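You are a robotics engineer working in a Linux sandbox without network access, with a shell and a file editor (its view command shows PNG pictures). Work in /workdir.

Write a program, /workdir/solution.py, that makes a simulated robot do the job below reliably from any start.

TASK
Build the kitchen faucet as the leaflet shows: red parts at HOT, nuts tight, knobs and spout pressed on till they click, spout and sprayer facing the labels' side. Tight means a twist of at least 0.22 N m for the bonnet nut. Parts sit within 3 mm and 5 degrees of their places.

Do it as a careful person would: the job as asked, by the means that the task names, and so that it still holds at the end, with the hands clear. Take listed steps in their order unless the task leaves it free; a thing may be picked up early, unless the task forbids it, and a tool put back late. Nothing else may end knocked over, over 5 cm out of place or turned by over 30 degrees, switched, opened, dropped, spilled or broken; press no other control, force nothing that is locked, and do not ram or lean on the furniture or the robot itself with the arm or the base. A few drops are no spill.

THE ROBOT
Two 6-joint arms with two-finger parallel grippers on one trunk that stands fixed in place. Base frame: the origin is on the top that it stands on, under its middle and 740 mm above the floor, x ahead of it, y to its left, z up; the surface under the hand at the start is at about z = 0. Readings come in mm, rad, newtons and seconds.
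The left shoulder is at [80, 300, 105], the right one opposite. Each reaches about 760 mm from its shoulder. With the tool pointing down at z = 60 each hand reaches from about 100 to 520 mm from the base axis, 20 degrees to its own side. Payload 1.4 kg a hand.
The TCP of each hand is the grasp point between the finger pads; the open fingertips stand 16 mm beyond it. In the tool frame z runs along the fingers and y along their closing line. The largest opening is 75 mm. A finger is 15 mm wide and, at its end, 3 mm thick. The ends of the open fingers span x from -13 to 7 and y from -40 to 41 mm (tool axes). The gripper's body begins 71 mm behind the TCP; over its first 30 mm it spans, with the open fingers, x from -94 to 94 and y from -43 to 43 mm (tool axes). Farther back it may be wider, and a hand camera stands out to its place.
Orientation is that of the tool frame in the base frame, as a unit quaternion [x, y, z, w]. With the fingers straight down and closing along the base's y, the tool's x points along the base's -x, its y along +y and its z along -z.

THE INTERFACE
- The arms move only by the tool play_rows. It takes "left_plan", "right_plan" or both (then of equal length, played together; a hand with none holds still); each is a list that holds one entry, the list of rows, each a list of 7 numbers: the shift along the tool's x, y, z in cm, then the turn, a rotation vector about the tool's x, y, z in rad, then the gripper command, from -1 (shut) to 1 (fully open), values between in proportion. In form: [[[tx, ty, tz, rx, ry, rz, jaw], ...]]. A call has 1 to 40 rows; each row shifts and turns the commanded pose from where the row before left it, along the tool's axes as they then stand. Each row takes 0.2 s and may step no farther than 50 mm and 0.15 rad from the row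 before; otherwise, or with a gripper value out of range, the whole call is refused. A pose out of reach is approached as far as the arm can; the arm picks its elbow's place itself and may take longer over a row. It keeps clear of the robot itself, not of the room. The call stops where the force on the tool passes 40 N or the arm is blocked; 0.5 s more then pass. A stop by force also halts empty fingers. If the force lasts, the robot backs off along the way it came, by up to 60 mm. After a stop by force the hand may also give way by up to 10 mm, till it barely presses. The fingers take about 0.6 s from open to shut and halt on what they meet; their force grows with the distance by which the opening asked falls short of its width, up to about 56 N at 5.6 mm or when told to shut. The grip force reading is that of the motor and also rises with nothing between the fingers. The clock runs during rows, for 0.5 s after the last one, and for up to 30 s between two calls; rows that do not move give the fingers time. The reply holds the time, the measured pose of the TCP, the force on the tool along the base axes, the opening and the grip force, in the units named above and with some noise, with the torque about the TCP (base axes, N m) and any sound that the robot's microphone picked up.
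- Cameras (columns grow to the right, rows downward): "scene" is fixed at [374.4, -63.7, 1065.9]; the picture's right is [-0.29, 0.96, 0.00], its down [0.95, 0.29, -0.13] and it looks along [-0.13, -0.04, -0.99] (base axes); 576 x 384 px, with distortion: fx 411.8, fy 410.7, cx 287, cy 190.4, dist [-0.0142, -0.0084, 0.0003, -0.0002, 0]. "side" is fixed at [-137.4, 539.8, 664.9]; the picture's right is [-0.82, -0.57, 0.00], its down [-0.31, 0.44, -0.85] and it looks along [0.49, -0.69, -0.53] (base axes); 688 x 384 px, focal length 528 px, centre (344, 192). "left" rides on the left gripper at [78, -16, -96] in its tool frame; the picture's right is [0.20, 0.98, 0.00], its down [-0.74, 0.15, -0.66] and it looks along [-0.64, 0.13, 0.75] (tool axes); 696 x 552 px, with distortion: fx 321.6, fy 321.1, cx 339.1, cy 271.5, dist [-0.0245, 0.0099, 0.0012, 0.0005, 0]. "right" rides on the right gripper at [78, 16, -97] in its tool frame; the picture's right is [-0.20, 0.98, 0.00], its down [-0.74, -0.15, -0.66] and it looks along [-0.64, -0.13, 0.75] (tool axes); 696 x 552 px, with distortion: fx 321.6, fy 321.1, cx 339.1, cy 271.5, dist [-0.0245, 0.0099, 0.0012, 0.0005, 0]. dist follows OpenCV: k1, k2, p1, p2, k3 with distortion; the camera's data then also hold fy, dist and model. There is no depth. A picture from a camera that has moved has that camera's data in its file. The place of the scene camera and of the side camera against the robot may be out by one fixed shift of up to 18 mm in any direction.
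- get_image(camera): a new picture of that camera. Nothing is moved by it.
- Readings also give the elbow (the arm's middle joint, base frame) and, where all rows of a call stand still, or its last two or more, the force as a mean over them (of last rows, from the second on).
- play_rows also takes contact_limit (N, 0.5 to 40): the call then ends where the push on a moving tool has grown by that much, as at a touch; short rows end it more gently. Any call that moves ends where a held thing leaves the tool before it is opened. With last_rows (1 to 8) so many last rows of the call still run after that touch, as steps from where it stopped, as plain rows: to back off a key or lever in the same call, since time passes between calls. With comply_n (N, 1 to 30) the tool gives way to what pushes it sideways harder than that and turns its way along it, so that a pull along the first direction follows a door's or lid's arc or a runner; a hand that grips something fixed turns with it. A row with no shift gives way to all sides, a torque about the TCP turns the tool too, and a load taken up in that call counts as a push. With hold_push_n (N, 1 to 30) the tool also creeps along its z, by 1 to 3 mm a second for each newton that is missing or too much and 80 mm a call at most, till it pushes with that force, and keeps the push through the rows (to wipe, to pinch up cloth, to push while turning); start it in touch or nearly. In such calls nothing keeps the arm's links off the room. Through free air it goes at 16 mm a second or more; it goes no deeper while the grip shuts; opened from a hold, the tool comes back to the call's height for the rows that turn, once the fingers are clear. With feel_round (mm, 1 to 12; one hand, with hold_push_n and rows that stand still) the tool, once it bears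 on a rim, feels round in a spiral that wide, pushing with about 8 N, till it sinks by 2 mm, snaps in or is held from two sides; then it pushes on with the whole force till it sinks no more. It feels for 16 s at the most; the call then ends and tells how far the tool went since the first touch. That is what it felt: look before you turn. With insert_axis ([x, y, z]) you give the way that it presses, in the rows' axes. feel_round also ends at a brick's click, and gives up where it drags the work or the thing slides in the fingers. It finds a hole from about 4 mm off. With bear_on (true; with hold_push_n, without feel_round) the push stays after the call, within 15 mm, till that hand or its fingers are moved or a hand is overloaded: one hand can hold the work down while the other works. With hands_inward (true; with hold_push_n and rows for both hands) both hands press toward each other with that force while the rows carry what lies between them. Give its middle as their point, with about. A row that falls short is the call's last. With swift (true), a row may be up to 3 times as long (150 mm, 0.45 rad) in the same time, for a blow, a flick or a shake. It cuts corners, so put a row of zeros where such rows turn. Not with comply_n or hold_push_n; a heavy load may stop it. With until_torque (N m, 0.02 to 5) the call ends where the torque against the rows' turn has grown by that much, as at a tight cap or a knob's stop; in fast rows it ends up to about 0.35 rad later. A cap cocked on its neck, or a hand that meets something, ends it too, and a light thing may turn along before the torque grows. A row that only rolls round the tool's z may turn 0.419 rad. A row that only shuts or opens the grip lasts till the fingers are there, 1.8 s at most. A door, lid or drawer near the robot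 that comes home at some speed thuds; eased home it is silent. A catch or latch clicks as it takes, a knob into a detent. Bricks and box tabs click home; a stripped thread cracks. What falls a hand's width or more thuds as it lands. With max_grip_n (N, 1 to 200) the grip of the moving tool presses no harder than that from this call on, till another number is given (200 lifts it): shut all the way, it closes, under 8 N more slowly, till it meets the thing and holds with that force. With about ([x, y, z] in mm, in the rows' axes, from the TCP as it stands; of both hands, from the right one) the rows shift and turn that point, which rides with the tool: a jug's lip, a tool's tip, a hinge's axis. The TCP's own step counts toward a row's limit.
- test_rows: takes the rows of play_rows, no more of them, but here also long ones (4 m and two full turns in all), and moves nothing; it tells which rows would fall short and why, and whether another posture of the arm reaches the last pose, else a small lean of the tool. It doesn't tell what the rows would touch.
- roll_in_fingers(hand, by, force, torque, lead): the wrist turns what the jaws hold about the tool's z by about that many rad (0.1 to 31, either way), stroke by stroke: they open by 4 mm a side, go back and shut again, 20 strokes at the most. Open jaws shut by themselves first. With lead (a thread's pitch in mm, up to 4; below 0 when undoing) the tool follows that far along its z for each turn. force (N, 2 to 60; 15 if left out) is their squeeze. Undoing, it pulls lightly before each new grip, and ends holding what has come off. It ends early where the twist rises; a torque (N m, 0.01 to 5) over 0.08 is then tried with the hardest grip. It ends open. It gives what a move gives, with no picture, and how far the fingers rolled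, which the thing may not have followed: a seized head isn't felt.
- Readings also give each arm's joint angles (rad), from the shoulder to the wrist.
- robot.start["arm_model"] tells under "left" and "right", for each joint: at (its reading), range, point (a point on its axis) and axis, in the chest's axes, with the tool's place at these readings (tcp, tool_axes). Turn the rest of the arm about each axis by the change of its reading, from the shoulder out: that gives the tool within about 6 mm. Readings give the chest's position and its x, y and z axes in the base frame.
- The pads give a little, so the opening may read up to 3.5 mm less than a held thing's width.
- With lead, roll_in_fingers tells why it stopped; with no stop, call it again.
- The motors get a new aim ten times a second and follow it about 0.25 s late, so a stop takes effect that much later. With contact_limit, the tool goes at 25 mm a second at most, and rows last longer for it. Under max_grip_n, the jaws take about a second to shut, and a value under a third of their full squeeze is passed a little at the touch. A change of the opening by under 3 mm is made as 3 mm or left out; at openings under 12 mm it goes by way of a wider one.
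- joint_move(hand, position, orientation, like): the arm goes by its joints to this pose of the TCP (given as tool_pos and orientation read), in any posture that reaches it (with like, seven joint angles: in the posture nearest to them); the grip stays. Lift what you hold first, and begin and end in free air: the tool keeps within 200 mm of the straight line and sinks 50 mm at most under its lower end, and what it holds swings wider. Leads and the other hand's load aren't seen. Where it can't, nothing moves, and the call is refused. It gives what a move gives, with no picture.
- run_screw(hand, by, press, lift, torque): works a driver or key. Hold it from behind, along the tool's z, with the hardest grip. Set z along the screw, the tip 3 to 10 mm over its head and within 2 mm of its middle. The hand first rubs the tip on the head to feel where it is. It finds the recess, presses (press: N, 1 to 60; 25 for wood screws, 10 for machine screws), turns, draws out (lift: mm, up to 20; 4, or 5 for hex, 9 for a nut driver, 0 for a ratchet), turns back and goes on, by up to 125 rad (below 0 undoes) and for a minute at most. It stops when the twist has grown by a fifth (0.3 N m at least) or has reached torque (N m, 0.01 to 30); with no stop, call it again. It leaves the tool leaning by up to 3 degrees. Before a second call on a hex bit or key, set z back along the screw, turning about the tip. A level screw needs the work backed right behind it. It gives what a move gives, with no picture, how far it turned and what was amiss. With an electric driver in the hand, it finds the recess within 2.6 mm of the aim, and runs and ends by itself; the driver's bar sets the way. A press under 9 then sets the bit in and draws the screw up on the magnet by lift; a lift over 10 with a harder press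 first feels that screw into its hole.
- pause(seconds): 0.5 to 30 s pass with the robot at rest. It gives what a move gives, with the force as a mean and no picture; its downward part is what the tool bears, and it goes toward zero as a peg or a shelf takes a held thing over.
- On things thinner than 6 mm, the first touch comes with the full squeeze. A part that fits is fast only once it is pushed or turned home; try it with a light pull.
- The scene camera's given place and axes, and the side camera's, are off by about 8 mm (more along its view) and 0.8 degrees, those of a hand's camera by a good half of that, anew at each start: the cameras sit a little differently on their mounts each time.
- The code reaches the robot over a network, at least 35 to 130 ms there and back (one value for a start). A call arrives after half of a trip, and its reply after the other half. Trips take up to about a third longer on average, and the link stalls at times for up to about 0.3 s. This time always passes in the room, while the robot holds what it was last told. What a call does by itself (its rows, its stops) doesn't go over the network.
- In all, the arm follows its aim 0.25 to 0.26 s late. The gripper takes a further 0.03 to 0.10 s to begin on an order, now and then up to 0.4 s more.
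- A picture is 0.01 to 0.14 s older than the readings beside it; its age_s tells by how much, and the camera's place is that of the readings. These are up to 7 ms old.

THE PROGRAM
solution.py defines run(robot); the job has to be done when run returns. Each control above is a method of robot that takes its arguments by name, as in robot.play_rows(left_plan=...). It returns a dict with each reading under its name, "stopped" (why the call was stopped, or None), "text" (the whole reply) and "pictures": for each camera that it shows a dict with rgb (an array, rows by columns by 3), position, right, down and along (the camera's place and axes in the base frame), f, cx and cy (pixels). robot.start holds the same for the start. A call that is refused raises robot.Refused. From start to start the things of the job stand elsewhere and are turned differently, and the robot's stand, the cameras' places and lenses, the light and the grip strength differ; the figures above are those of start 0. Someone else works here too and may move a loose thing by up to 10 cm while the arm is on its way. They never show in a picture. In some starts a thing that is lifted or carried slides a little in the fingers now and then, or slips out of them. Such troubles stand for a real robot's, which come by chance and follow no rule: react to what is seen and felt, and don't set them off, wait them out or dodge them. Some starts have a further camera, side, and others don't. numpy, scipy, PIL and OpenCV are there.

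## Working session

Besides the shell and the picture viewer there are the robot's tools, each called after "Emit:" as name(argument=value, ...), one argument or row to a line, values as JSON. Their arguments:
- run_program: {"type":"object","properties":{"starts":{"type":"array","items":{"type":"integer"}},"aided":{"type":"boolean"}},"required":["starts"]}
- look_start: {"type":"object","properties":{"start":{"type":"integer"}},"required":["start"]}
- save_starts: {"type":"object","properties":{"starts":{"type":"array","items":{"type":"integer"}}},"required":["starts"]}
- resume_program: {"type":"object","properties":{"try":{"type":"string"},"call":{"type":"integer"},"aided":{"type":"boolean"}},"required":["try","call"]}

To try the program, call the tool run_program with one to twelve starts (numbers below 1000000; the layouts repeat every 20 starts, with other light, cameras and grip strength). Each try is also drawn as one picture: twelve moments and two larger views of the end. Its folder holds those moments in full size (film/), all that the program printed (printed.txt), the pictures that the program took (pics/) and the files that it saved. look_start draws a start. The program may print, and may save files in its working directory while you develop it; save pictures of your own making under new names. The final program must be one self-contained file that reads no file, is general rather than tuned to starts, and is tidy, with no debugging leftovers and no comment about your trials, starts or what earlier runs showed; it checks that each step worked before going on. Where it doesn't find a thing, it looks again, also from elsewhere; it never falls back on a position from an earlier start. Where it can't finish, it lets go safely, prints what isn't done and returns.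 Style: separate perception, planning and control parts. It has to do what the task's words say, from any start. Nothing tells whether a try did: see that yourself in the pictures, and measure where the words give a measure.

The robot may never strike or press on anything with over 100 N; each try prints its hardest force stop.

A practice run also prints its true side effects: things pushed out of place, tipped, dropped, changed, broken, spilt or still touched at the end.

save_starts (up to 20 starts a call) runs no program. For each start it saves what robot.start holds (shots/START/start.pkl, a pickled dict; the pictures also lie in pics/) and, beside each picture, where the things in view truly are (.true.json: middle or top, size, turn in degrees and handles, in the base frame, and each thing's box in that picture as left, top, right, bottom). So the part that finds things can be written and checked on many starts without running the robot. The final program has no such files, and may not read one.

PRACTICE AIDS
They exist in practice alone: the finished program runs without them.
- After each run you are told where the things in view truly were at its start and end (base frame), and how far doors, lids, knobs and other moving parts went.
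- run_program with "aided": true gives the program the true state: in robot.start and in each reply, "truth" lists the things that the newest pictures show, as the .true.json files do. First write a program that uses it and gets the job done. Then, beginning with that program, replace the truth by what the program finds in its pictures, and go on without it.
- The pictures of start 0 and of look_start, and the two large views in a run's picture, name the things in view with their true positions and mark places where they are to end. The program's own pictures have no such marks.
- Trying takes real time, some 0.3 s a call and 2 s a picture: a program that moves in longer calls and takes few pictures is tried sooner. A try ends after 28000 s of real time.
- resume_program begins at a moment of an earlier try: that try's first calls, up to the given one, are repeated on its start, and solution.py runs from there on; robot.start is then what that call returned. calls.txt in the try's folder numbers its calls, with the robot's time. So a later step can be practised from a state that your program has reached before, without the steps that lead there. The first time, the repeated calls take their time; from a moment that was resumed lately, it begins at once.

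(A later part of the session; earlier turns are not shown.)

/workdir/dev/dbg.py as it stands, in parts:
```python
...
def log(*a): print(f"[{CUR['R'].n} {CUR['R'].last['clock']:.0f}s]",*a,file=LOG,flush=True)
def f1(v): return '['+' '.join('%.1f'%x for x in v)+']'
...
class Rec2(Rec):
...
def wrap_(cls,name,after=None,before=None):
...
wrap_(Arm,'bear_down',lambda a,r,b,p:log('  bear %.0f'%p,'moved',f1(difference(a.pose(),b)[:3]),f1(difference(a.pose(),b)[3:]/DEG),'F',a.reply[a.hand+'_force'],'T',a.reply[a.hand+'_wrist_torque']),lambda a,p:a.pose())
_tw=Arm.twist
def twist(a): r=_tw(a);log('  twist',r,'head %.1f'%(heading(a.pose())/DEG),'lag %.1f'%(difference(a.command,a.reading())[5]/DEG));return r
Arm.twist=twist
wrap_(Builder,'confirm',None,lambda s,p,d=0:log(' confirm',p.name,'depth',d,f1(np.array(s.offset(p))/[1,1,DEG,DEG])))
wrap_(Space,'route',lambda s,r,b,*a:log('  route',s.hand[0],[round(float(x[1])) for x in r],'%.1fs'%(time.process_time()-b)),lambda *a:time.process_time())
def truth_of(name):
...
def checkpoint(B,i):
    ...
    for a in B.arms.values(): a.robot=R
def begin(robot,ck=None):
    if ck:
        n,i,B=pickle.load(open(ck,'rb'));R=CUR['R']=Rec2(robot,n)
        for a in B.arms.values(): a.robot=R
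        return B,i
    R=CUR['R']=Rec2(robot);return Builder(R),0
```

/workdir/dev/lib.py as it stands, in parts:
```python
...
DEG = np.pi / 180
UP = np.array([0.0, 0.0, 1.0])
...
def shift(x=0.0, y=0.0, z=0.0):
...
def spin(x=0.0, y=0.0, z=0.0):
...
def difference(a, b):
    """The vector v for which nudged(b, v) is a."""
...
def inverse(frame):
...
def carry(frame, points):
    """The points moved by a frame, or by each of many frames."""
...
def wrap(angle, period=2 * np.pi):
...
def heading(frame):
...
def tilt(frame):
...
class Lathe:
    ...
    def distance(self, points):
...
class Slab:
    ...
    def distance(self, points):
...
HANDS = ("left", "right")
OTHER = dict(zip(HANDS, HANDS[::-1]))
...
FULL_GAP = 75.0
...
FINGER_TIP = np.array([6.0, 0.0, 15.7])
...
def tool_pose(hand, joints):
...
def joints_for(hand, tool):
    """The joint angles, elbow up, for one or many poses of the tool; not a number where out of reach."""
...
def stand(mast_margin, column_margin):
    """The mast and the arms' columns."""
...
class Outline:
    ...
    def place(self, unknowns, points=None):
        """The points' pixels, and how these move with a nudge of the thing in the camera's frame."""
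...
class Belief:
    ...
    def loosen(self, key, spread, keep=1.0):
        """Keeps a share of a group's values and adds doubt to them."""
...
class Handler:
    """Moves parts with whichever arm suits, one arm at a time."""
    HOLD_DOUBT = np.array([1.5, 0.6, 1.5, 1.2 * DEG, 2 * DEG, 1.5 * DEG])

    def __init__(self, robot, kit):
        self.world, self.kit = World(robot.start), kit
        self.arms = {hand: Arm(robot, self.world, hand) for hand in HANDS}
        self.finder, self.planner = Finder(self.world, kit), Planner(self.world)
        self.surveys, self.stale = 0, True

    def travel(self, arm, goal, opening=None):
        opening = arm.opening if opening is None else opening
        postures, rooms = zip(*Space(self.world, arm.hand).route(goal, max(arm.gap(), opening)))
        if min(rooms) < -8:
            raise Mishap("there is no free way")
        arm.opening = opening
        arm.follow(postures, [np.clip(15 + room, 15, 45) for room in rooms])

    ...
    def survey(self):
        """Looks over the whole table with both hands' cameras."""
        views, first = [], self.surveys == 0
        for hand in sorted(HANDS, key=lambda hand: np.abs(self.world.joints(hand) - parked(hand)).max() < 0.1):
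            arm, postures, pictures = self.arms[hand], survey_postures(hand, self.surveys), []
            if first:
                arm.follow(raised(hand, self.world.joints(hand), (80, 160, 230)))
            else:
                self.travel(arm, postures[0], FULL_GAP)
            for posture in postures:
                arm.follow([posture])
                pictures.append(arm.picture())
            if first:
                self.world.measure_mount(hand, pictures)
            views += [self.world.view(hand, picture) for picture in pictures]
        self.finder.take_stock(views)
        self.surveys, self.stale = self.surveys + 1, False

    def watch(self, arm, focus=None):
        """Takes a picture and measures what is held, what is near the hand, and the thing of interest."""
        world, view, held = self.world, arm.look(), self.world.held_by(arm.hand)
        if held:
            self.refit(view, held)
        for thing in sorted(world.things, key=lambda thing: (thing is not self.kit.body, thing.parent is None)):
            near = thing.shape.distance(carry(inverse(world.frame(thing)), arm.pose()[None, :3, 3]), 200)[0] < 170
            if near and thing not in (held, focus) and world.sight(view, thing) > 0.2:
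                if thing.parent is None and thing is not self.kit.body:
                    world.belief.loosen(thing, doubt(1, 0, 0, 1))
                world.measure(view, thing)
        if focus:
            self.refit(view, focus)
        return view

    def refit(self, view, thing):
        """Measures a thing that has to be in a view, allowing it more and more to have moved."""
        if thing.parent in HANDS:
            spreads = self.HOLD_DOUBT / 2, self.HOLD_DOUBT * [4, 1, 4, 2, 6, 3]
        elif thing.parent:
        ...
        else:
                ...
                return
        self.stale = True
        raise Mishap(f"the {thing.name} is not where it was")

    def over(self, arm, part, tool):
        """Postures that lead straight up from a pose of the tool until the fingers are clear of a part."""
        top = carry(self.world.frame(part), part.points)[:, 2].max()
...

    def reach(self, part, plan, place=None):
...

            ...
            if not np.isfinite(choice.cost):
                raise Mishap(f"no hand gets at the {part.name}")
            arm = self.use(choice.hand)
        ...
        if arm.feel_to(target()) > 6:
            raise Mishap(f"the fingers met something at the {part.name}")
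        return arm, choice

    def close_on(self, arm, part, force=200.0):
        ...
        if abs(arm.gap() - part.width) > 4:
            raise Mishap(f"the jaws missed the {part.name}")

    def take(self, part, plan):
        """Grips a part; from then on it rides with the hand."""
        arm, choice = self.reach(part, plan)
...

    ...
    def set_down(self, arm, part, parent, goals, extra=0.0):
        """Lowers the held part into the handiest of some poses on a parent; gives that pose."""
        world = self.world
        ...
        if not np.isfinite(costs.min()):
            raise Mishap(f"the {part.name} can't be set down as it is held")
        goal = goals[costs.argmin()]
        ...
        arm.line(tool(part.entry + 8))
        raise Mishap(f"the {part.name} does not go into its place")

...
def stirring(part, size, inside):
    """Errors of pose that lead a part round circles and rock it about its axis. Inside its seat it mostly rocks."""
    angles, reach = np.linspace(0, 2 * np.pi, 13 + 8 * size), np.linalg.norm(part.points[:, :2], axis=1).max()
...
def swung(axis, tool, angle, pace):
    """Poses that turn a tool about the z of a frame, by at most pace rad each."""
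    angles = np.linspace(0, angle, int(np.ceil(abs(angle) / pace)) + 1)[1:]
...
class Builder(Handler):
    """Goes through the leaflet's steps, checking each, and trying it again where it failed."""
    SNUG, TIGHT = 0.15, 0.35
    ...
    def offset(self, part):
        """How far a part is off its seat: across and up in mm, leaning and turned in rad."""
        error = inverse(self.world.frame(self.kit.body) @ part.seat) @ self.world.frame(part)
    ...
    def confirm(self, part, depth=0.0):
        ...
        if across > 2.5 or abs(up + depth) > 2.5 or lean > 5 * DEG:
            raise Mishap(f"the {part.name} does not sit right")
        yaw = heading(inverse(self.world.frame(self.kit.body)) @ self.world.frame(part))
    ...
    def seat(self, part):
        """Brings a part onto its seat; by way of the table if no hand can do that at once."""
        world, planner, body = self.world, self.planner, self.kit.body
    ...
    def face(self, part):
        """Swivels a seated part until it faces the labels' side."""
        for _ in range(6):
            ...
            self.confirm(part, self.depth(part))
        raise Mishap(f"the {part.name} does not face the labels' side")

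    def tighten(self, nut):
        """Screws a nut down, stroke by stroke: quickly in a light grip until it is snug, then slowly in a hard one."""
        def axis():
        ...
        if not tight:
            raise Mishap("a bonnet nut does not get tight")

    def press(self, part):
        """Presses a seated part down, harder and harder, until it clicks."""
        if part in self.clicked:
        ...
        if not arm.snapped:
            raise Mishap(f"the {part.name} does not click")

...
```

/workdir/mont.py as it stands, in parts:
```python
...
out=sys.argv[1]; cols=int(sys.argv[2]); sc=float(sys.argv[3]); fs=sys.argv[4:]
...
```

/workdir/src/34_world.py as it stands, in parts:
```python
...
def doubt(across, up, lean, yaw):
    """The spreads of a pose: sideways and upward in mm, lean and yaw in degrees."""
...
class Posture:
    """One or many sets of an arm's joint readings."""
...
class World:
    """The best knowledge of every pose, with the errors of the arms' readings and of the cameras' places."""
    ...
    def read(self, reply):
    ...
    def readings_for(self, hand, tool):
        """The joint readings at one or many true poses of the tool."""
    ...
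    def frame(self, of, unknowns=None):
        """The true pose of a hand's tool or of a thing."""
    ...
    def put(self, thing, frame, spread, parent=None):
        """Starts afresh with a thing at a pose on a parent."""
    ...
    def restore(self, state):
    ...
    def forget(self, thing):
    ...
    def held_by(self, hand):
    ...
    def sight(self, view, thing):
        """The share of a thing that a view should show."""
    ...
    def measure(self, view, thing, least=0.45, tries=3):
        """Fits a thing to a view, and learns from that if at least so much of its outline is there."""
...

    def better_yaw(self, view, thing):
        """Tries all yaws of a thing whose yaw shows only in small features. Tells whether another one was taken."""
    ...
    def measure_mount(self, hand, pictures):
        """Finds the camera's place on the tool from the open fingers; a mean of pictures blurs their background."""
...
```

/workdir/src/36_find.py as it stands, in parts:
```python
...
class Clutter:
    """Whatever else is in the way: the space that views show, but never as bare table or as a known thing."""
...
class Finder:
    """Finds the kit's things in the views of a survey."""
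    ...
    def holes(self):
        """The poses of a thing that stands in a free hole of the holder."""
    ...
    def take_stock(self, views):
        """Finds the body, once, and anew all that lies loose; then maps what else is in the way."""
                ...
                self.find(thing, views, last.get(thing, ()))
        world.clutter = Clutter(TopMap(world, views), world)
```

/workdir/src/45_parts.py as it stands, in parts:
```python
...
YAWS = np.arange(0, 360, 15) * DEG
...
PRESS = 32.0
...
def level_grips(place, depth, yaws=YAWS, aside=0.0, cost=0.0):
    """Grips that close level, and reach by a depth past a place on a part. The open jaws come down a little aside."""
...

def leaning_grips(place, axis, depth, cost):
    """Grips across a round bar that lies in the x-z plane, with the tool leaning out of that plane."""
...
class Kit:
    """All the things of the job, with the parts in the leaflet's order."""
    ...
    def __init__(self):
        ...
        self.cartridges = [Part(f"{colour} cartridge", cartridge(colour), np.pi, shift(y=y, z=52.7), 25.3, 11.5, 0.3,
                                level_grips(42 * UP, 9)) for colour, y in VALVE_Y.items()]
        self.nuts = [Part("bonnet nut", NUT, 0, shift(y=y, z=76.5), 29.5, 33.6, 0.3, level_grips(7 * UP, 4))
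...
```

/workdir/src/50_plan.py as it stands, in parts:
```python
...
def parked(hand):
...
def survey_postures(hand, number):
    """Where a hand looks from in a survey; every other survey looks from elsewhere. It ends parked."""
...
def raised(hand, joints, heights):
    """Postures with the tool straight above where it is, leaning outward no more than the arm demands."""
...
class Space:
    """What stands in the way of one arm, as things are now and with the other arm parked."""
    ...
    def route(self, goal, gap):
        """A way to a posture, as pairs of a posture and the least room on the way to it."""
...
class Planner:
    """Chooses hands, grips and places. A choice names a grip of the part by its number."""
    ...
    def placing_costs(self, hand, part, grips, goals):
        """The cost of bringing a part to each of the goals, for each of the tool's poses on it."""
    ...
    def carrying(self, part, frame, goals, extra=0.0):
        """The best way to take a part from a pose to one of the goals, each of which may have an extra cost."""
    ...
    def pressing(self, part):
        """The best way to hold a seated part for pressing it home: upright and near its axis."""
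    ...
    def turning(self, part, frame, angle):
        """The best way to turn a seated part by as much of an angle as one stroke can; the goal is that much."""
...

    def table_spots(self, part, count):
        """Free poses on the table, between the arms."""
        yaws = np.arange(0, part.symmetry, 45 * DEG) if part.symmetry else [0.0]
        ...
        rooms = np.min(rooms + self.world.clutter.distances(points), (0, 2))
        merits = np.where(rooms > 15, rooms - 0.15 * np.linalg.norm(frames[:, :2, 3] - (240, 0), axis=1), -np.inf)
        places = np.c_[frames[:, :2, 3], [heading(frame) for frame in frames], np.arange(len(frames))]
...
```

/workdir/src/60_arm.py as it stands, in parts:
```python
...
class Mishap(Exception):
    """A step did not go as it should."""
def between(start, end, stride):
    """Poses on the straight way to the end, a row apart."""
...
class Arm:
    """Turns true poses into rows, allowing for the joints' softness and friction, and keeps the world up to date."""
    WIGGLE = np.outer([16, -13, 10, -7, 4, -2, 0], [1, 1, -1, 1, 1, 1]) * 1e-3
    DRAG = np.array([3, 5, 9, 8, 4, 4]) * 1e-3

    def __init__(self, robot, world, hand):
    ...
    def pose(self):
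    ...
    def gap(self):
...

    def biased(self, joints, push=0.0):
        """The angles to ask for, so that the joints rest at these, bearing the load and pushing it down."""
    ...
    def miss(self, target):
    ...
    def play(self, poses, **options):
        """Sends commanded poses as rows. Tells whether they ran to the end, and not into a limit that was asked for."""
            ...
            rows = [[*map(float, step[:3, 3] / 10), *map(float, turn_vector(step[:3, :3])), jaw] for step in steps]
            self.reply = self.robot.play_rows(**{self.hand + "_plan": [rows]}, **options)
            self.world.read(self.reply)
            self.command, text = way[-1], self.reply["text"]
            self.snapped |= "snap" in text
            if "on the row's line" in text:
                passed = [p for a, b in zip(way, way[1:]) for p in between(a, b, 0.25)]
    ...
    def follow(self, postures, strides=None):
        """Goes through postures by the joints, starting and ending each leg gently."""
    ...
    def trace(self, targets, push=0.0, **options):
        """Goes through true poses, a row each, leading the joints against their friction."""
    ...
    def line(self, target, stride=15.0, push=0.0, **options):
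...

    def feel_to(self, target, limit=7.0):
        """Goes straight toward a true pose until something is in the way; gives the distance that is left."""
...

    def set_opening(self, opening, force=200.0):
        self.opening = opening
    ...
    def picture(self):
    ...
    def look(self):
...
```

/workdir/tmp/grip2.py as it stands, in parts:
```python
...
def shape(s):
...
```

```bash
cd /workdir && python3 mont.py tmp/a.png 3 0.36 runs/027_start5/o0401.jpg runs/027_start5/o0405.jpg runs/027_start5/o0413.jpg runs/027_start5/o0423.jpg runs/027_start5/o0430.jpg runs/027_start5/o0444.jpg; cat > tmp/lag.py <<'E'
import sys,pickle,numpy as np
np.set_printoptions(precision=0,suppress=True,linewidth=200)
def load(p):
    f=open(p,'rb');out=[]
    while True:
        try: out.append(pickle.load(f))
        except EOFError: return out
if __name__=='__main__':
  for d in load(sys.argv[1])[int(sys.argv[2]):int(sys.argv[3])]:
    fm=lambda v:' '.join('%4.0f'%x for x in v*1e3)
    print(d['n'],d['by'][:6].ljust(6),'mv',fm(np.clip(d['q']-d['q0'],-.099,.099)),'| lag',fm(d['c']-d['q']),'| trim',fm(d['trim']))
E
python3 tmp/lag.py runs/027_start5/lag.pkl 0 50
```

```text
327 follow mv   99   31   99  -99   99   99 | lag    2   -7    9   -6    4   -0 | trim    0    0    0    0    0    0
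329 follow mv   -0   -1    2   -2   -1    0 | lag    3   -7    8   -7    4   -0 | trim    0    0    0    0    0    0
330 trace  mv    1   -1   91  -93    0   -0 | lag    3    5    2   -7    4   -0 | trim    0    0    0    0    0    0
331 settle mv    2    2   -3   -2    5   -0 | lag    0    2   -4    3   -1    0 | trim    0    0    0    0    0    0
333 settle mv   -7    3   -7    9   -5   -9 | lag    5    1    0   -7    0    3 | trim    0    1   -3    2   -1    0
334 settle mv    6    0    7  -14    1    5 | lag    2    0   -5    2    1    0 | trim    3    1   -1   -4   -0    2
335 trace  mv    1    7   65  -84    0    2 | lag    0   14    1   -1    1   -3 | trim    2    1   -3   -0    0    1
336 set_op mv    1    1    0    0    2    0 | lag   -0   13    1   -1   -1   -3 | trim    2    1   -3   -0    0    1
337 trace  mv   -1   -0  -66   77   -2   -2 | lag    3  -21   -5   -0    2    2 | trim    2    1   -3   -0    0    1
339 follow mv  -99  -99   99   99   19   31 | lag   -0   -7    0   -1    2    3 | trim    0    0    0    0    0    0
341 trace  mv   -1  -11   87  -74    5    2 | lag   -1   -6    1   -9   -2    0 | trim    0    0    0    0    0    0
342 settle mv   -1    1   -4    6   -0   -2 | lag    0   -5   -5   -7   -2    2 | trim    0    0    0    0    0    0
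343 settle mv    1   -1   -1   -3   -2    2 | lag   -1   -5   -5   -7   -1    1 | trim    0   -2   -2   -3   -1    1
345 settle mv    1   -1   -4   -0    3    5 | lag   -1   -4   -3   -8   -5   -4 | trim   -0   -2   -3   -4   -1    1
347 trace  mv   -1   -3   92  -96   -3    2 | lag   -2   -2   11  -17   -8   -6 | trim   -1   -2   -2   -5   -4   -2
348 bear_d mv   -1   -0   -0    0    1    0 | lag    0   -2   -2   -5   -5   -2 | trim   -1   -2   -2   -5   -4   -2
349 set_op mv    1   -0    0    0    0   -0 | lag   -1   -2   -2   -5   -5   -2 | trim   -1   -2   -2   -5   -4   -2
350 trace  mv   -1    1  -87   82   -0   -2 | lag    0   -3   -8    6   -4    0 | trim   -1   -2   -2   -5   -4   -2
351 trace  mv    1    1  -89   85   -0    2 | lag   -1    5  -12    6   -3   -1 | trim   -1   -2   -2   -5   -4   -2
352 set_op mv   -0   -1   -4    3    0   -2 | lag   -1    6   -8    4   -3    1 | trim   -1   -2   -2   -5   -4   -2
354 follow mv   -8   99  -99   99  -14   -4 | lag    1    8   -4   -2   -2    2 | trim    0    0    0    0    0    0
356 follow mv   -1   -1    2   -3   -0   -0 | lag    1    8   -6   -0    0    4 | trim    0    0    0    0    0    0
357 trace  mv    0   -1   95  -93    2    4 | lag    1   -3   13   -8   -2    1 | trim    0    0    0    0    0    0
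359 trace  mv   -1   -3   99  -93   -2   -0 | lag    2   -8    9  -11    4    1 | trim    0    0    0    0    0    0
360 set_op mv   -1   -3    7   -9    2   -0 | lag    3   -6    2   -3    2    1 | trim    0    0    0    0    0    0
361 bear_d mv   -2    1    1   -0   -2   -2 | lag    2   24   19    1    1    2 | trim    0    0    0    0    0    0
362 bear_d mv   -1    2    1   -0   -5   -2 | lag    1   48   40    1    2    3 | trim    0    0    0    0    0    0
363 bear_d mv    1    4    1   -0   -0    0 | lag   -1   71   59    0   -2    0 | trim    0    0    0    0    0    0
364 bear_d mv   -1   -5   -2   -0   -2    0 | lag    1    5    2    0    2   -0 | trim    0    0    0    0    0    0
365 set_op mv    1    0    0   -0    0   -0 | lag   -0    4    2    0    2   -0 | trim    0    0    0    0    0    0
366 trace  mv   -1    0  -90   96    1   -1 | lag    1    3  -17    8   -1    1 | trim    0    0    0    0    0    0
367 trace  mv   -1    7  -99   99   -1    0 | lag    2   11  -13    2   -0    1 | trim    0    0    0    0    0    0
368 set_op mv    2   -0    0    0    0   -0 | lag    1   11  -13    2   -0    1 | trim    0    0    0    0    0    0
370 follow mv   99  -99   99  -99   96   99 | lag   10   -4    3   -4    9   13 | trim    0    0    0    0    0    0
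372 follow mv    3   -1   -0    0    4    3 | lag    6   -1    2   -3    5    7 | trim    0    0    0    0    0    0
373 trace  mv    7    5   60  -68    1    8 | lag    0   10    6  -10    5    1 | trim    0    0    0    0    0    0
375 settle mv   -4    2   -1    3    5    1 | lag    1    3   -2   -4    0   -2 | trim    0    0    0    0    0    0
376 settle mv    3    5   -1   -3    3   -0 | lag   -1   -1   -2   -4   -3   -3 | trim    1    2   -1   -3    0   -1
377 trace  mv    2   14   48  -68    0   -0 | lag   -4    7   12  -16   -5   -4 | trim   -0    0   -1   -3   -1   -2
378 set_op mv   -5    0    3   -4   -5   -7 | lag    1    7    9  -12    0    3 | trim   -0    0   -1   -3   -1   -2
379 trace  mv   -2  -24  -75   99    0   -1 | lag    1   -2   -8   -2   -2   -2 | trim   -0    0   -1   -3   -1   -2
381 follow mv   91   99  -99   99  -11  -99 | lag    5   14  -19   10   -6   -4 | trim    0    0    0    0    0    0
383 trace  mv    1    3   66  -70   -5    1 | lag    5   11    1   -1   -5   -5 | trim    0    0    0    0    0    0
384 settle mv    3    8   -5    4   -3   -3 | lag    2   -0   -3    3   -0   -2 | trim    0    0    0    0    0    0
387 trace  mv   -0   -1   55  -55   -0    1 | lag    4    3   12  -12    3   -2 | trim    1    1   -1    2   -0   -1
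388 bear_d mv   -0   -1    0    0    0   -0 | lag    1    1   -1    2   -0   -1 | trim    1    1   -1    2   -0   -1
389 set_op mv    1    1   -0    0    1   -0 | lag    1    1   -1    1   -1   -1 | trim    1    1   -1    2   -0   -1
390 trace  mv   -0   -0  -53   63   -1    0 | lag    1   -1  -15    6    1   -1 | trim    1    1   -1    2   -0   -1
391 trace  mv    1    1  -73   66    0   -0 | lag    0    2   -6    1    0   -1 | trim    1    1   -1    2   -0   -1
392 set_op mv   -1    0   -1    1   -0    0 | lag    1    2   -5   -0    1   -1 | trim    1    1   -1    2   -0   -1
```

View /workdir/tmp/a.png

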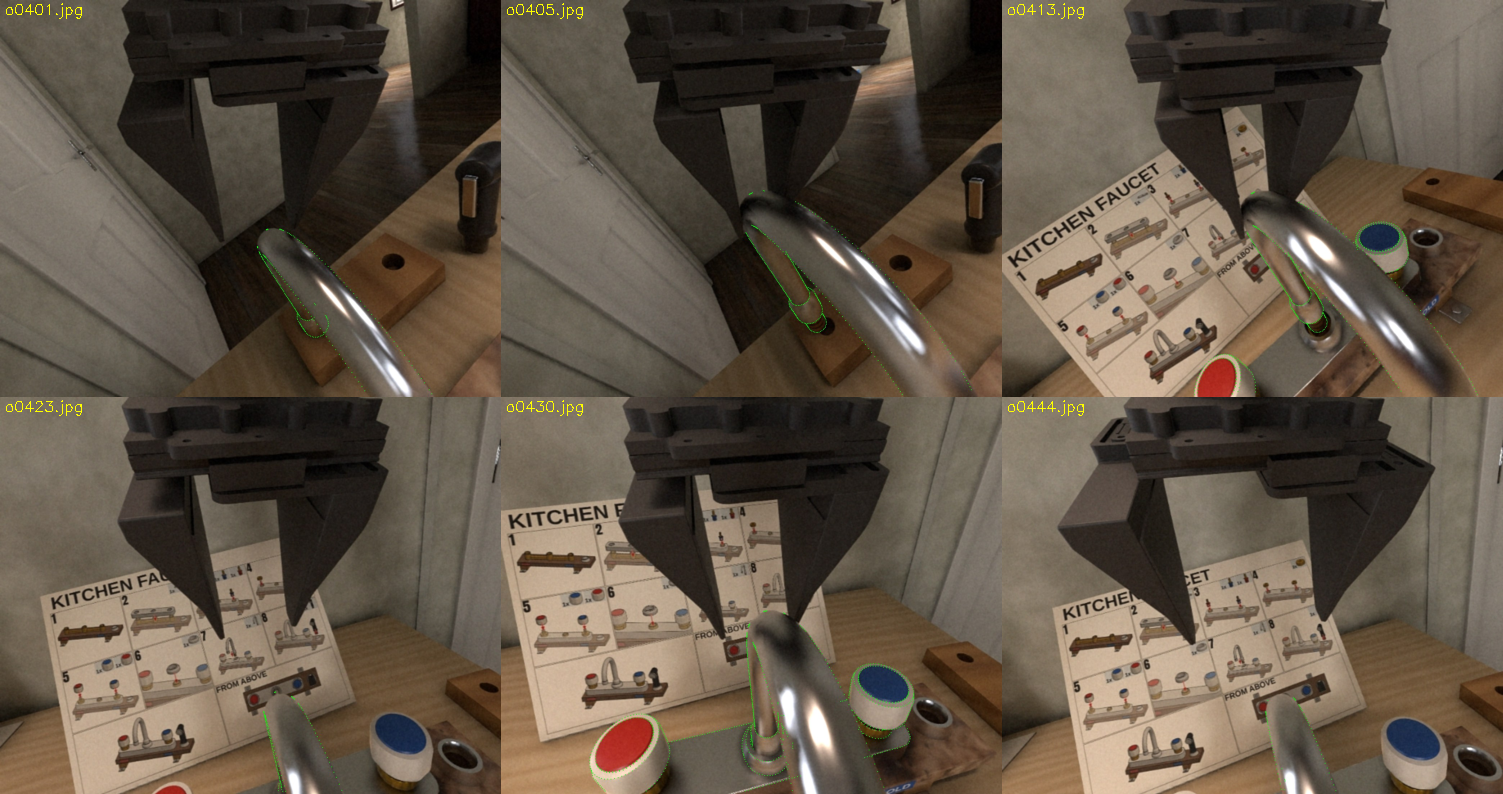

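```bash
cd /workdir && python3 - <<'E'
p='src/60_arm.py';s=open(p).read()
a=s.index('    def feel_to(');b=s.index('    def set_opening(')
s=s[:a]+'''    def feel_to(self, target, slack=1.5):
        """Goes straight toward a true pose until something is in the way; gives the distance that is left."""
        left, arrived = np.inf, False
        while True:
            if arrived:
                farther = tool_pose(self.hand, joints_for(self.hand, self.command) + self.miss(target))
                self.play(between(self.command, farther, 8.0), contact_limit=self.TOUCH)
            else:
                arrived = self.line(target, 8.0, contact_limit=self.TOUCH)
            before, left = left, np.linalg.norm((self.pose() - target)[:3, 3])
            if left < slack or before - left < 1:
                return left

    def settle(self, target, tolerance=1.0):
        """Comes to rest at a true pose in free air. A fading wiggle frees the joints from their friction."""
        for _ in range(3):
            if np.linalg.norm(difference(self.pose(), target) * [1, 1, 0.4, 50, 50, 50]) < tolerance:
                break
            self.play(list(tool_pose(self.hand, self.biased(self.readings_for(target)) + self.WIGGLE)))
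            self.trim = np.clip(self.trim + 0.4 * self.miss(target), -0.005, 0.005)

    def bear_down(self, push):
        """Stays where it is and pushes straight down; with no push, it takes the strain off the joints."""
        self.trim = np.zeros(6)
        self.play(between(self.command, tool_pose(self.hand, self.biased(self.world.joints(self.hand), push)), 8.0))

'''+s[b:]
s=s.replace('''    DRAG = np.array([3, 5, 9, 8, 4, 4]) * 1e-3
''','''    DRAG = np.array([3, 6, 8, 7, 4, 3]) * 1e-3
    TOUCH = 7.0
''')
s=s.replace('''            self.reply = self.robot.play_rows(**{self.hand + "_plan": [rows]}, **options)
''','''            try:
                self.reply = self.robot.play_rows(**{self.hand + "_plan": [rows]}, **options)
            except self.robot.Refused as refusal:
                raise Mishap(f"a move was refused: {refusal}") from refusal
''')
open(p,'w').write(s)

p='src/45_parts.py';s=open(p).read()
s=s.replace('''def leaning_grips(''','''def cartridge_grips():
    """The hand's camera tells a cartridge's yaw best when the lugs stick out to both sides."""
    return [grip for yaw in YAWS for grip in level_grips(42 * UP, 9, [yaw], cost=np.sin(yaw) ** 2)]


def leaning_grips(''')
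s=s.replace("level_grips(42 * UP, 9)) for","cartridge_grips()) for")
open(p,'w').write(s)

p='src/36_find.py';s=open(p).read()
s=s.replace('''        world.clutter = Clutter(''','''        if all(nut in world.things and nut.parent is None for nut in kit.nuts):
            seats = sorted((nut.seat for nut in kit.nuts), key=lambda seat: seat[1, 3])
            for nut, seat in zip(sorted(kit.nuts, key=lambda nut: world.frame(nut)[1, 3]), seats):
                nut.seat = seat
        world.clutter = Clutter(''')
open(p,'w').write(s)
E
cat > src/70_job.py <<'E'


# ======================================================================================
# Control: looking, taking and setting down
# ======================================================================================

class Handler:
    """Moves parts with whichever arm suits, one arm at a time."""
    HOLD_DOUBT = np.array([1.5, 0.6, 1.5, 1.2 * DEG, 2 * DEG, 1.5 * DEG])

    def __init__(self, robot, kit):
        self.world, self.kit = World(robot.start), kit
        self.arms = {hand: Arm(robot, self.world, hand) for hand in HANDS}
        self.finder, self.planner = Finder(self.world, kit), Planner(self.world)
        self.surveys, self.stale = 0, True

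    def travel(self, arm, goal, opening=None):
        opening = arm.opening if opening is None else opening
        postures, rooms = zip(*Space(self.world, arm.hand).route(goal, max(arm.gap(), opening)))
        if min(rooms) < -8:
            raise Mishap("there is no free way")
        arm.opening = opening
        arm.follow(postures, [np.clip(15 + room, 15, 45) for room in rooms])

    def park(self, hand):
        if np.abs(self.world.joints(hand) - parked(hand)).max() > 0.1:
            self.travel(self.arms[hand], parked(hand), None if self.world.held_by(hand) else FULL_GAP)

    def use(self, hand):
        self.park(OTHER[hand])
        return self.arms[hand]

    def survey(self):
        """Looks over the whole table with both hands' cameras."""
        views, first = [], self.surveys == 0
        for hand in sorted(HANDS, key=lambda hand: np.abs(self.world.joints(hand) - parked(hand)).max() < 0.1):
            arm, postures, pictures = self.arms[hand], survey_postures(hand, self.surveys), []
            if first:
                arm.follow(raised(hand, self.world.joints(hand), (80, 160, 230)))
            else:
                self.travel(arm, postures[0], FULL_GAP)
            for posture in postures:
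                arm.follow([posture])
                pictures.append(arm.picture())
            if first:
                self.world.measure_mount(hand, pictures)
            views += [self.world.view(hand, picture) for picture in pictures]
        self.finder.take_stock(views)
        self.surveys, self.stale = self.surveys + 1, False

    def watch(self, arm, focus=None):
        """Takes a picture and measures what is held, what is near the hand, and the thing of interest."""
        world, view, held = self.world, arm.look(), self.world.held_by(arm.hand)
        if held:
            self.refit(view, held)
        for thing in sorted(world.things, key=lambda thing: (thing is not self.kit.body, thing.parent is None)):
            near = thing.shape.distance(carry(inverse(world.frame(thing)), arm.pose()[None, :3, 3]), 200)[0] < 170
            if near and thing not in (held, focus) and world.sight(view, thing) > 0.2:
                loose = thing.parent is None and thing is not self.kit.body
                if loose:
                    world.belief.loosen(thing, doubt(1, 0, 0, 1))
                fit = world.measure(view, thing)
                self.stale |= loose and fit.share > 0.6 and fit.support < 0.35
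        if focus:
            self.refit(view, focus)

    def refit(self, view, thing):
        """Measures a thing that has to be in a view, allowing for its having moved."""
        if thing.parent in HANDS:
            spreads = self.HOLD_DOUBT / 2, self.HOLD_DOUBT * [4, 1, 4, 1, 4, 2], self.HOLD_DOUBT * [7, 1, 7, 2, 8, 3]
        elif thing.parent:
            spreads = doubt(0.3, 0.5, 0.3, 2), doubt(2, 4, 2, 10)
        else:
            spreads = doubt(2, 0, 0, 2), doubt(12, 0.5, 0.5, 15)
        if not self.world.follow(view, thing, spreads):
            self.stale = True
            raise Mishap(f"the {thing.name} is not where it was")
        if thing in self.kit.keyed and thing.parent is not self.kit.body and self.world.better_yaw(view, thing):
            self.world.follow(view, thing, [spreads[0] + doubt(0, 0, 0, 3)])

    def over(self, arm, part, tool):
        """Postures that lead straight up from a pose of the tool until the fingers are clear of a part."""
        top = carry(self.world.frame(part), part.points)[:, 2].max()
        height = max(top + 18 - carry(tool, FINGER_TIP)[2], 30)
        return raised(arm.hand, arm.readings_for(tool), np.linspace(0, height, int(height / 30) + 2)[1:])

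    def reach(self, part, plan, place=None):
        """Brings the open jaws round a part as a plan chooses; the plan is made anew after each look from above."""
        def target():
            return (place() if place else self.world.frame(part)) @ part.approaches[choice.grip]

        def turn_from(tool):
            return np.linalg.norm(difference(target(), tool)[3:])

        choice = plan()
        for number in range(4):
            if not np.isfinite(choice.cost):
                break
            arm = self.use(choice.hand)
            self.travel(arm, self.over(arm, part, target())[-1], part.opening)
            self.watch(arm, part)
            before, choice = target(), plan()
            if not np.isfinite(choice.cost) or choice.hand != arm.hand or (number < 2 and turn_from(before) > 35 * DEG):
                continue
            way = self.over(arm, part, target())
            self.travel(arm, way[-1])
            for joints in way[-2::-1]:
                arm.line(self.world.tool(Posture(arm.hand, joints)))
            hover, before = self.world.tool(Posture(arm.hand, way[0])) @ inverse(target()), target()
            arm.settle(hover @ target(), 1.5)
            self.watch(arm, part)
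            if turn_from(before) > 15 * DEG:
                choice = plan()
                continue
            arm.settle(hover @ target(), 1.2)
            self.planner.shunned.append((arm.hand, part, target()))
            if arm.feel_to(target()) > 4:
                raise Mishap(f"the fingers met something at the {part.name}")
            return arm, choice
        raise Mishap(f"no hand gets at the {part.name}")

    def close_on(self, arm, part, force=200.0):
        arm.set_opening(0, force)
        if abs(arm.gap() - part.width) > 4:
            raise Mishap(f"the jaws missed the {part.name}")

    def take(self, part, plan):
        """Grips a part; from then on it rides with the hand."""
        arm, choice = self.reach(part, plan)
        self.close_on(arm, part)
        self.planner.shunned.pop()
        hold = inverse(arm.pose()) @ self.world.frame(part)
        self.world.put(part, shift(y=-(hold @ part.grips[choice.grip])[1, 3]) @ hold, self.HOLD_DOUBT, arm.hand)
        return arm, choice

    def pick_up(self, part, plan):
        """Takes a part and lifts it clear of where it stood."""
        rise = part.entry + 8 if part.parent else part.rise
        arm, _ = self.take(part, plan)
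        arm.borne, tip = part.weight, carry(inverse(self.world.seat(part)), FINGER_TIP)
        arm.line(shift(z=rise) @ arm.pose(), 6.0)
        self.watch(arm)
        if part.stands and np.linalg.norm(carry(self.world.seat(part), tip) - FINGER_TIP) > 6:
            raise Mishap(f"the {part.name} slid in the fingers")
        return arm

    def set_down(self, arm, part, parent, goals, extra=0.0):
        """Lowers the held part into the handiest of some poses on a parent; gives that pose."""
        world = self.world
        holds = inverse(world.seat(part))[None]
        costs = self.planner.placing_costs(arm.hand, part, holds, world.frame(parent) @ goals)[0] + extra
        if not np.isfinite(costs.min()):
            raise Mishap(f"the {part.name} can't be set down as it is held")
        goal = goals[costs.argmin()]

        def tool(height, error=np.eye(4)):
            return shift(z=height) @ world.frame(parent) @ goal @ error @ inverse(world.seat(part))

        def height():
            return (inverse(world.frame(parent) @ goal) @ world.frame(part))[2, 3]

        self.travel(arm, raised(arm.hand, arm.readings_for(tool(part.entry + 8)), (0, 16))[-1])
        self.watch(arm)
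        if parent is None:
            arm.line(tool(8))
            if arm.feel_to(tool(-2), 3.5) < 6:
                return goal
        for _ in range(2 if parent else 0):
            arm.line(tool(part.entry + 6))
            for tolerance in (1.2, 0.7):
                arm.settle(tool(part.entry + 6), tolerance)
                self.watch(arm)
            arm.settle(tool(part.entry + 6), 0.7)
            for size in (0, 1, 2, 3):
                if size:
                    errors = stirring(part, size, inside=height() < part.entry - 8)
                    arm.trace([tool(height(), error) for error in errors], 5.0)
                arm.feel_to(tool(-2), 3.5)
                if height() < 2:
                    return goal
        arm.line(tool(part.entry + 8))
        raise Mishap(f"the {part.name} does not go into its place")

    def let_go(self, arm, part, frame, parent=None):
        """Leaves the held part where it should now be on a parent, and looks at it as the fingers draw clear."""
        arm.borne = 0.0
        arm.bear_down(0.0)
        self.world.put(part, frame, doubt(1, 1.5, 1, 3) if parent else doubt(2, 0.3, 0.3, 3), parent)
        arm.set_opening(part.parting)
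        way = self.over(arm, part, arm.pose())
        for number, joints in enumerate(way):
            arm.line(self.world.tool(Posture(arm.hand, joints)), 10.0)
            if number == 0:
                self.watch(arm, part)

    def put_away(self, arm, part):
        """Gives the held part a safe place: on a free spot of the table, or in the holder if it can't stand."""
        world, holder = self.world, self.kit.holder
        if part.stands:
            goals = (self.planner.table_spots(part, 12, world.frame(part)[:2, 3])[:, None] @ part.turns).reshape(-1, 4, 4)
            goal = self.set_down(arm, part, None, goals, np.linalg.norm((goals - world.frame(part))[:, :3], axis=(1, 2)) / 200)
        else:
            goals = np.array([inverse(world.frame(holder)) @ hole @ spin(z=yaw) for hole in self.finder.holes() for yaw in YAWS])
            goal = world.frame(holder) @ self.set_down(arm, part, holder, goals)
        self.let_go(arm, part, goal)

    def back_off(self, arm):
        """After a mishap: opens an empty hand a little, and lifts it straight out of wherever it is."""
        arm.borne = 0.0
        arm.bear_down(0.0)
        if arm.opening == 0:
            arm.set_opening(min(arm.gap() + 12, FULL_GAP))
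        for joints in raised(arm.hand, self.world.joints(arm.hand), (20, 45)) if arm.pose()[2, 3] < 280 else ():
            arm.line(self.world.tool(Posture(arm.hand, joints)), 10.0)


def stirring(part, size, inside):
    """Errors of pose that lead a part round circles and rock it about its axis. Inside its seat it mostly rocks."""
    angles, reach = np.linspace(0, 2 * np.pi, 13 + 8 * size), np.linalg.norm(part.points[:, :2], axis=1).max()
    radii = np.clip(np.sin(angles / 2) * 1.5, 0, 1) * (size if inside else 2 + 2 * size)
    rock = (2.5 if inside else 1.0) * size / reach
    return [shift(radius * np.cos(2 * angle), radius * np.sin(2 * angle)) @ spin(z=rock * np.sin(angle))
            for angle, radius in zip(angles, radii)]


def swung(axis, tool, angle, pace):
    """Poses that turn a tool about the z of a frame, by at most pace rad each."""
    angles = np.linspace(0, angle, int(np.ceil(abs(angle) / pace)) + 1)[1:]
    return [axis @ spin(z=yaw) @ inverse(axis) @ tool for yaw in angles]


# ======================================================================================
# The job
# ======================================================================================

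class Builder(Handler):
    """Goes through the leaflet's steps, checking each, and trying it again where it failed."""
    SNUG, TIGHT, TRIES = 0.15, 0.35, 6

    def __init__(self, robot):
        super().__init__(robot, Kit())
        self.seated, self.depths = set(), {}

    def offset(self, part):
        """How far a part is off its seat: across and up in mm, leaning and turned in rad."""
        error = inverse(self.world.frame(self.kit.body) @ part.seat) @ self.world.frame(part)
        yaw = wrap(heading(error), part.symmetry) if part.symmetry else 0.0
        return np.linalg.norm(error[:2, 3]), error[2, 3] + self.depths.get(part, 0.0), tilt(error), yaw

    def home(self, part):
        """The pose on the body that a part has if it sits right, turned as it is now."""
        yaw = heading(inverse(self.world.frame(self.kit.body)) @ self.world.frame(part))
        return part.seat @ shift(z=-self.depths.get(part, 0.0)) @ spin(z=yaw)

    def leave(self, arm, part):
        """Lets go of a part on its seat and checks that it sits right; from then on it serves as a landmark."""
        self.let_go(arm, part, self.home(part), self.kit.body)
        across, up, lean, _ = self.offset(part)
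        if across > 2.5 or abs(up) > 2.5 or lean > 5 * DEG:
            raise Mishap(f"the {part.name} does not sit right")
        self.world.put(part, self.home(part), doubt(0.4, 1, 0.5, 1.5), self.kit.body)
        self.seated.add(part)

    def seat(self, part):
        """Brings a part onto its seat; by way of the table if no hand can do that at once."""
        world, planner, body = self.world, self.planner, self.kit.body
        if part in self.depths:
            return
        goals, extra = part.seat @ part.turns, 0.0
        if not part.stands:
            goals, extra = part.seat @ np.array([spin(z=yaw) for yaw in YAWS]), (YAWS > 0) + 0.3 * np.abs(wrap(YAWS))

        def direct():
            return planner.carrying(part, world.frame(part), world.frame(body) @ goals, extra)

        if part.stands and direct().cost > 5:
            spots = planner.table_spots(part, 8, (240, 0))
            onward = np.repeat([planner.carrying(part, spot, world.frame(body) @ goals).cost for spot in spots], len(part.turns))
            spots = (spots[:, None] @ part.turns).reshape(-1, 4, 4)

            def relay():
                return planner.carrying(part, world.frame(part), spots, onward)

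            if len(spots) and relay().cost + 1 < direct().cost:
                arm = self.pick_up(part, relay)
                self.let_go(arm, part, self.set_down(arm, part, None, spots, onward))
        arm = self.pick_up(part, direct)
        arm.snapped = False
        self.set_down(arm, part, body, goals, extra)
        if arm.snapped:
            self.depths[part] = self.kit.SNAP_TRAVEL
        self.leave(arm, part)

    def face(self, part):
        """Swivels a seated part until it faces the labels' side."""
        for _ in range(6):
            if abs(self.offset(part)[3]) < 2.5 * DEG:
                return
            arm, choice = self.take(part, lambda: self.planner.turning(part, self.world.frame(part), -self.offset(part)[3]))
            arm.trace(swung(self.world.frame(part), arm.pose(), choice.goal, 0.08))
            self.leave(arm, part)
        raise Mishap(f"the {part.name} does not face the labels' side")

    def tighten(self, nut):
        """Screws a nut down, stroke by stroke: quickly in a light grip until it is snug, then slowly in a hard one."""
        def axis():
            return self.world.frame(self.kit.body) @ nut.seat @ shift(z=1.5 - self.kit.NUT_TRAVEL)

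        def go_back():
            arm.bear_down(0.0)
            arm.set_opening(nut.opening)
            turned = wrap(heading(inverse(axis()) @ arm.pose() @ inverse(start) @ axis()) - choice.goal / 2) + choice.goal / 2
            arm.trace(swung(axis(), start, turned, 0.13)[-2::-1] + [start])
            return abs(turned)

        self.world.belief.loosen(nut, doubt(0, 2, 0, 0))
        arm, choice = self.reach(nut, lambda: self.planner.turning(nut, axis(), -210 * DEG), axis)
        self.planner.shunned.pop()
        start, total, tight = axis() @ nut.grips[choice.grip], 0.0, False
        while total < 12 * np.pi and not tight:
            self.close_on(arm, nut, 25.0)
            snug = not arm.trace(swung(axis(), start, choice.goal, 0.11), 1.5, until_torque=self.SNUG)
            total += max(go_back(), 0.5)
            if snug:
                self.close_on(arm, nut)
                tight = not arm.trace(swung(axis(), start, max(choice.goal, -0.9), 0.025), 1.5, until_torque=self.TIGHT)
                total += go_back()
        self.depths[nut] = self.kit.NUT_TRAVEL
        self.leave(arm, nut)
        if not tight:
            raise Mishap("a bonnet nut does not get tight")

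    def press(self, part):
        """Presses a seated part down, harder and harder, until it clicks."""
        if part in self.depths:
            return
        arm, _ = self.take(part, lambda: self.planner.pressing(part))
        arm.snapped = False
        for push in np.linspace(0, PRESS, 6)[1:]:
            arm.bear_down(push)
            if arm.snapped:
                self.depths[part] = self.kit.SNAP_TRAVEL
                break
        self.leave(arm, part)
        if part not in self.depths:
            raise Mishap(f"the {part.name} does not click")

    def steps(self):
        kit = self.kit
        return ([(self.seat, part) for part in (kit.plate, *kit.cartridges)]
                + [(step, nut) for nut in kit.nuts for step in (self.seat, self.tighten)]
                + [(step, part) for part in kit.knobs for step in (self.seat, self.press)]
                + [(self.seat, kit.ring), (self.seat, kit.spout), (self.face, kit.spout), (self.press, kit.spout),
                   (self.face, kit.spout), (self.seat, kit.sprayer), (self.face, kit.sprayer)])

    def recover(self):
        """Frees the hands after a mishap, without dropping what they hold."""
        for arm in self.arms.values():
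            part = self.world.held_by(arm.hand)
            if part and part in self.seated:
                self.let_go(arm, part, self.home(part), self.kit.body)
            elif part and abs(arm.gap() - part.width) < 6:
                self.put_away(arm, part)
            else:
                if part:
                    self.world.forget(part)
                self.stale |= arm.pose()[2, 3] < 280
                self.back_off(arm)

    def attempt(self, step, part):
        """Does one step; after a mishap it frees the hands, looks round anew if need be, and tries again."""
        for number in range(self.TRIES):
            try:
                if number:
                    self.recover()
                if self.stale or part not in self.world.things:
                    self.survey()
                for thing in (self.kit.body, part):
                    if thing not in self.world.things:
                        self.stale = True
                        raise Mishap(f"the {thing.name} is not to be seen")
                step(part)
                return True
            except Mishap as mishap:
                print(f"{step.__name__} {part.name}: {mishap}")
        return False

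    def clear_away(self):
        """Frees the hands and parks them."""
        for _ in range(self.TRIES):
            try:
                if any(self.world.held_by(hand) for hand in HANDS):
                    self.recover()
                for hand in HANDS:
                    self.park(hand)
                return
            except Mishap as mishap:
                print(f"parking: {mishap}")

    def build(self):
        steps = self.steps()
        while steps and self.attempt(*steps[0]):
            steps.pop(0)
        self.clear_away()
        print("Not done: " + ", ".join(f"{step.__name__} {part.name}" for step, part in steps) if steps else "The faucet is built.")


def run(robot):
    Builder(robot).build()
E
python3 - <<'E'
p='/workdir/src/34_world.py';s=open(p).read()
s=s.replace('''    def better_yaw(self''','''    def follow(self, view, thing, spreads):
        """Measures a thing with more and more doubt added, and keeps the best fit. Tells whether that is a fair one."""
        before, best, state = self.state(), 0.0, None
        for number, spread in enumerate(spreads):
            if number < 2 or best < 0.6:
                self.restore(before)
                self.belief.loosen(thing, spread)
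                support = self.measure(view, thing, 0.0, 4).support - 0.05 * number
                if support > best:
                    best, state = support, self.state()
        self.restore(state if best > 0.4 else before)
        return best > 0.4

    def better_yaw(self''')
open(p,'w').write(s)
p='/workdir/src/50_plan.py';s=open(p).read()
s=s.replace('''    def table_spots(self, part, count):
        """Free poses on the table, between the arms."""''','''    def table_spots(self, part, count, near):
        """Free poses on the table, by preference near a place."""''')
s=s.replace("frames[:, :2, 3] - (240, 0)","frames[:, :2, 3] - near")
open(p,'w').write(s)
p='/workdir/src/60_arm.py';s=open(p).read()
a=s.index('    def twist(');b=s.index('    def biased(')
s=s[:a]+s[b:]
open(p,'w').write(s)
p='/workdir/dev/dbg.py';s=open(p).read()
a=s.index('_tw=Arm.twist');b=s.index("wrap_(Space,'route'")
s=s[:a]+'''_lg=Handler.let_go
def let_go(s,arm,part,*a):
    _lg(s,arm,part,*a)
    if part.parent: log(' left',part.name,f1(np.array(s.offset(part))/[1,1,DEG,DEG]))
Handler.let_go=let_go
def _print(*a): log('!!',*a);SAID.append(' '.join(map(str,a))[:110])
SAID=[];lib.print=_print
'''+s[b:]
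s=s[:s.index('def begin(')]+'''def drive(robot,ck=None,stop=99):
    i0=0
    if ck:
        n,i0,B=pickle.load(open(ck,'rb'));R=CUR['R']=Rec2(robot,n)
        for a in B.arms.values(): a.robot=R
    else: R=CUR['R']=Rec2(robot);B=Builder(R)
    try:
        ok=True
        for i,(step,part) in list(enumerate(B.steps()))[i0:stop]:
            checkpoint(B,i);log('STEP',i,step.__name__,part.name);ok=B.attempt(step,part)
            if not ok: break
        B.clear_away();print('DONE' if ok else f'FAILED at {i}','surveys',B.surveys,'|',' | '.join(SAID)[:700])
    except Exception as e:
        log(traceback.format_exc()[-1500:]);print('CRASH',repr(e),' | '.join(SAID)[:500])
    return B
'''
open(p,'w').write(s)
E
python3 build.py; cat > solution.py <<'E'
import sys; sys.path.insert(0,'/workdir/dev')
from dbg import *
def run(robot):
    drive(robot)
E
python3 -c "import sys;sys.path.insert(0,'dev');import os;os.chdir('tmp');import dbg"
```

```text
Traceback (most recent call last):
  File "<string>", line 1, in <module>
    import sys;sys.path.insert(0,'dev');import os;os.chdir('tmp');import dbg
                                                                  ^^^^^^^^^^
ModuleNotFoundError: No module named 'dbg'
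```

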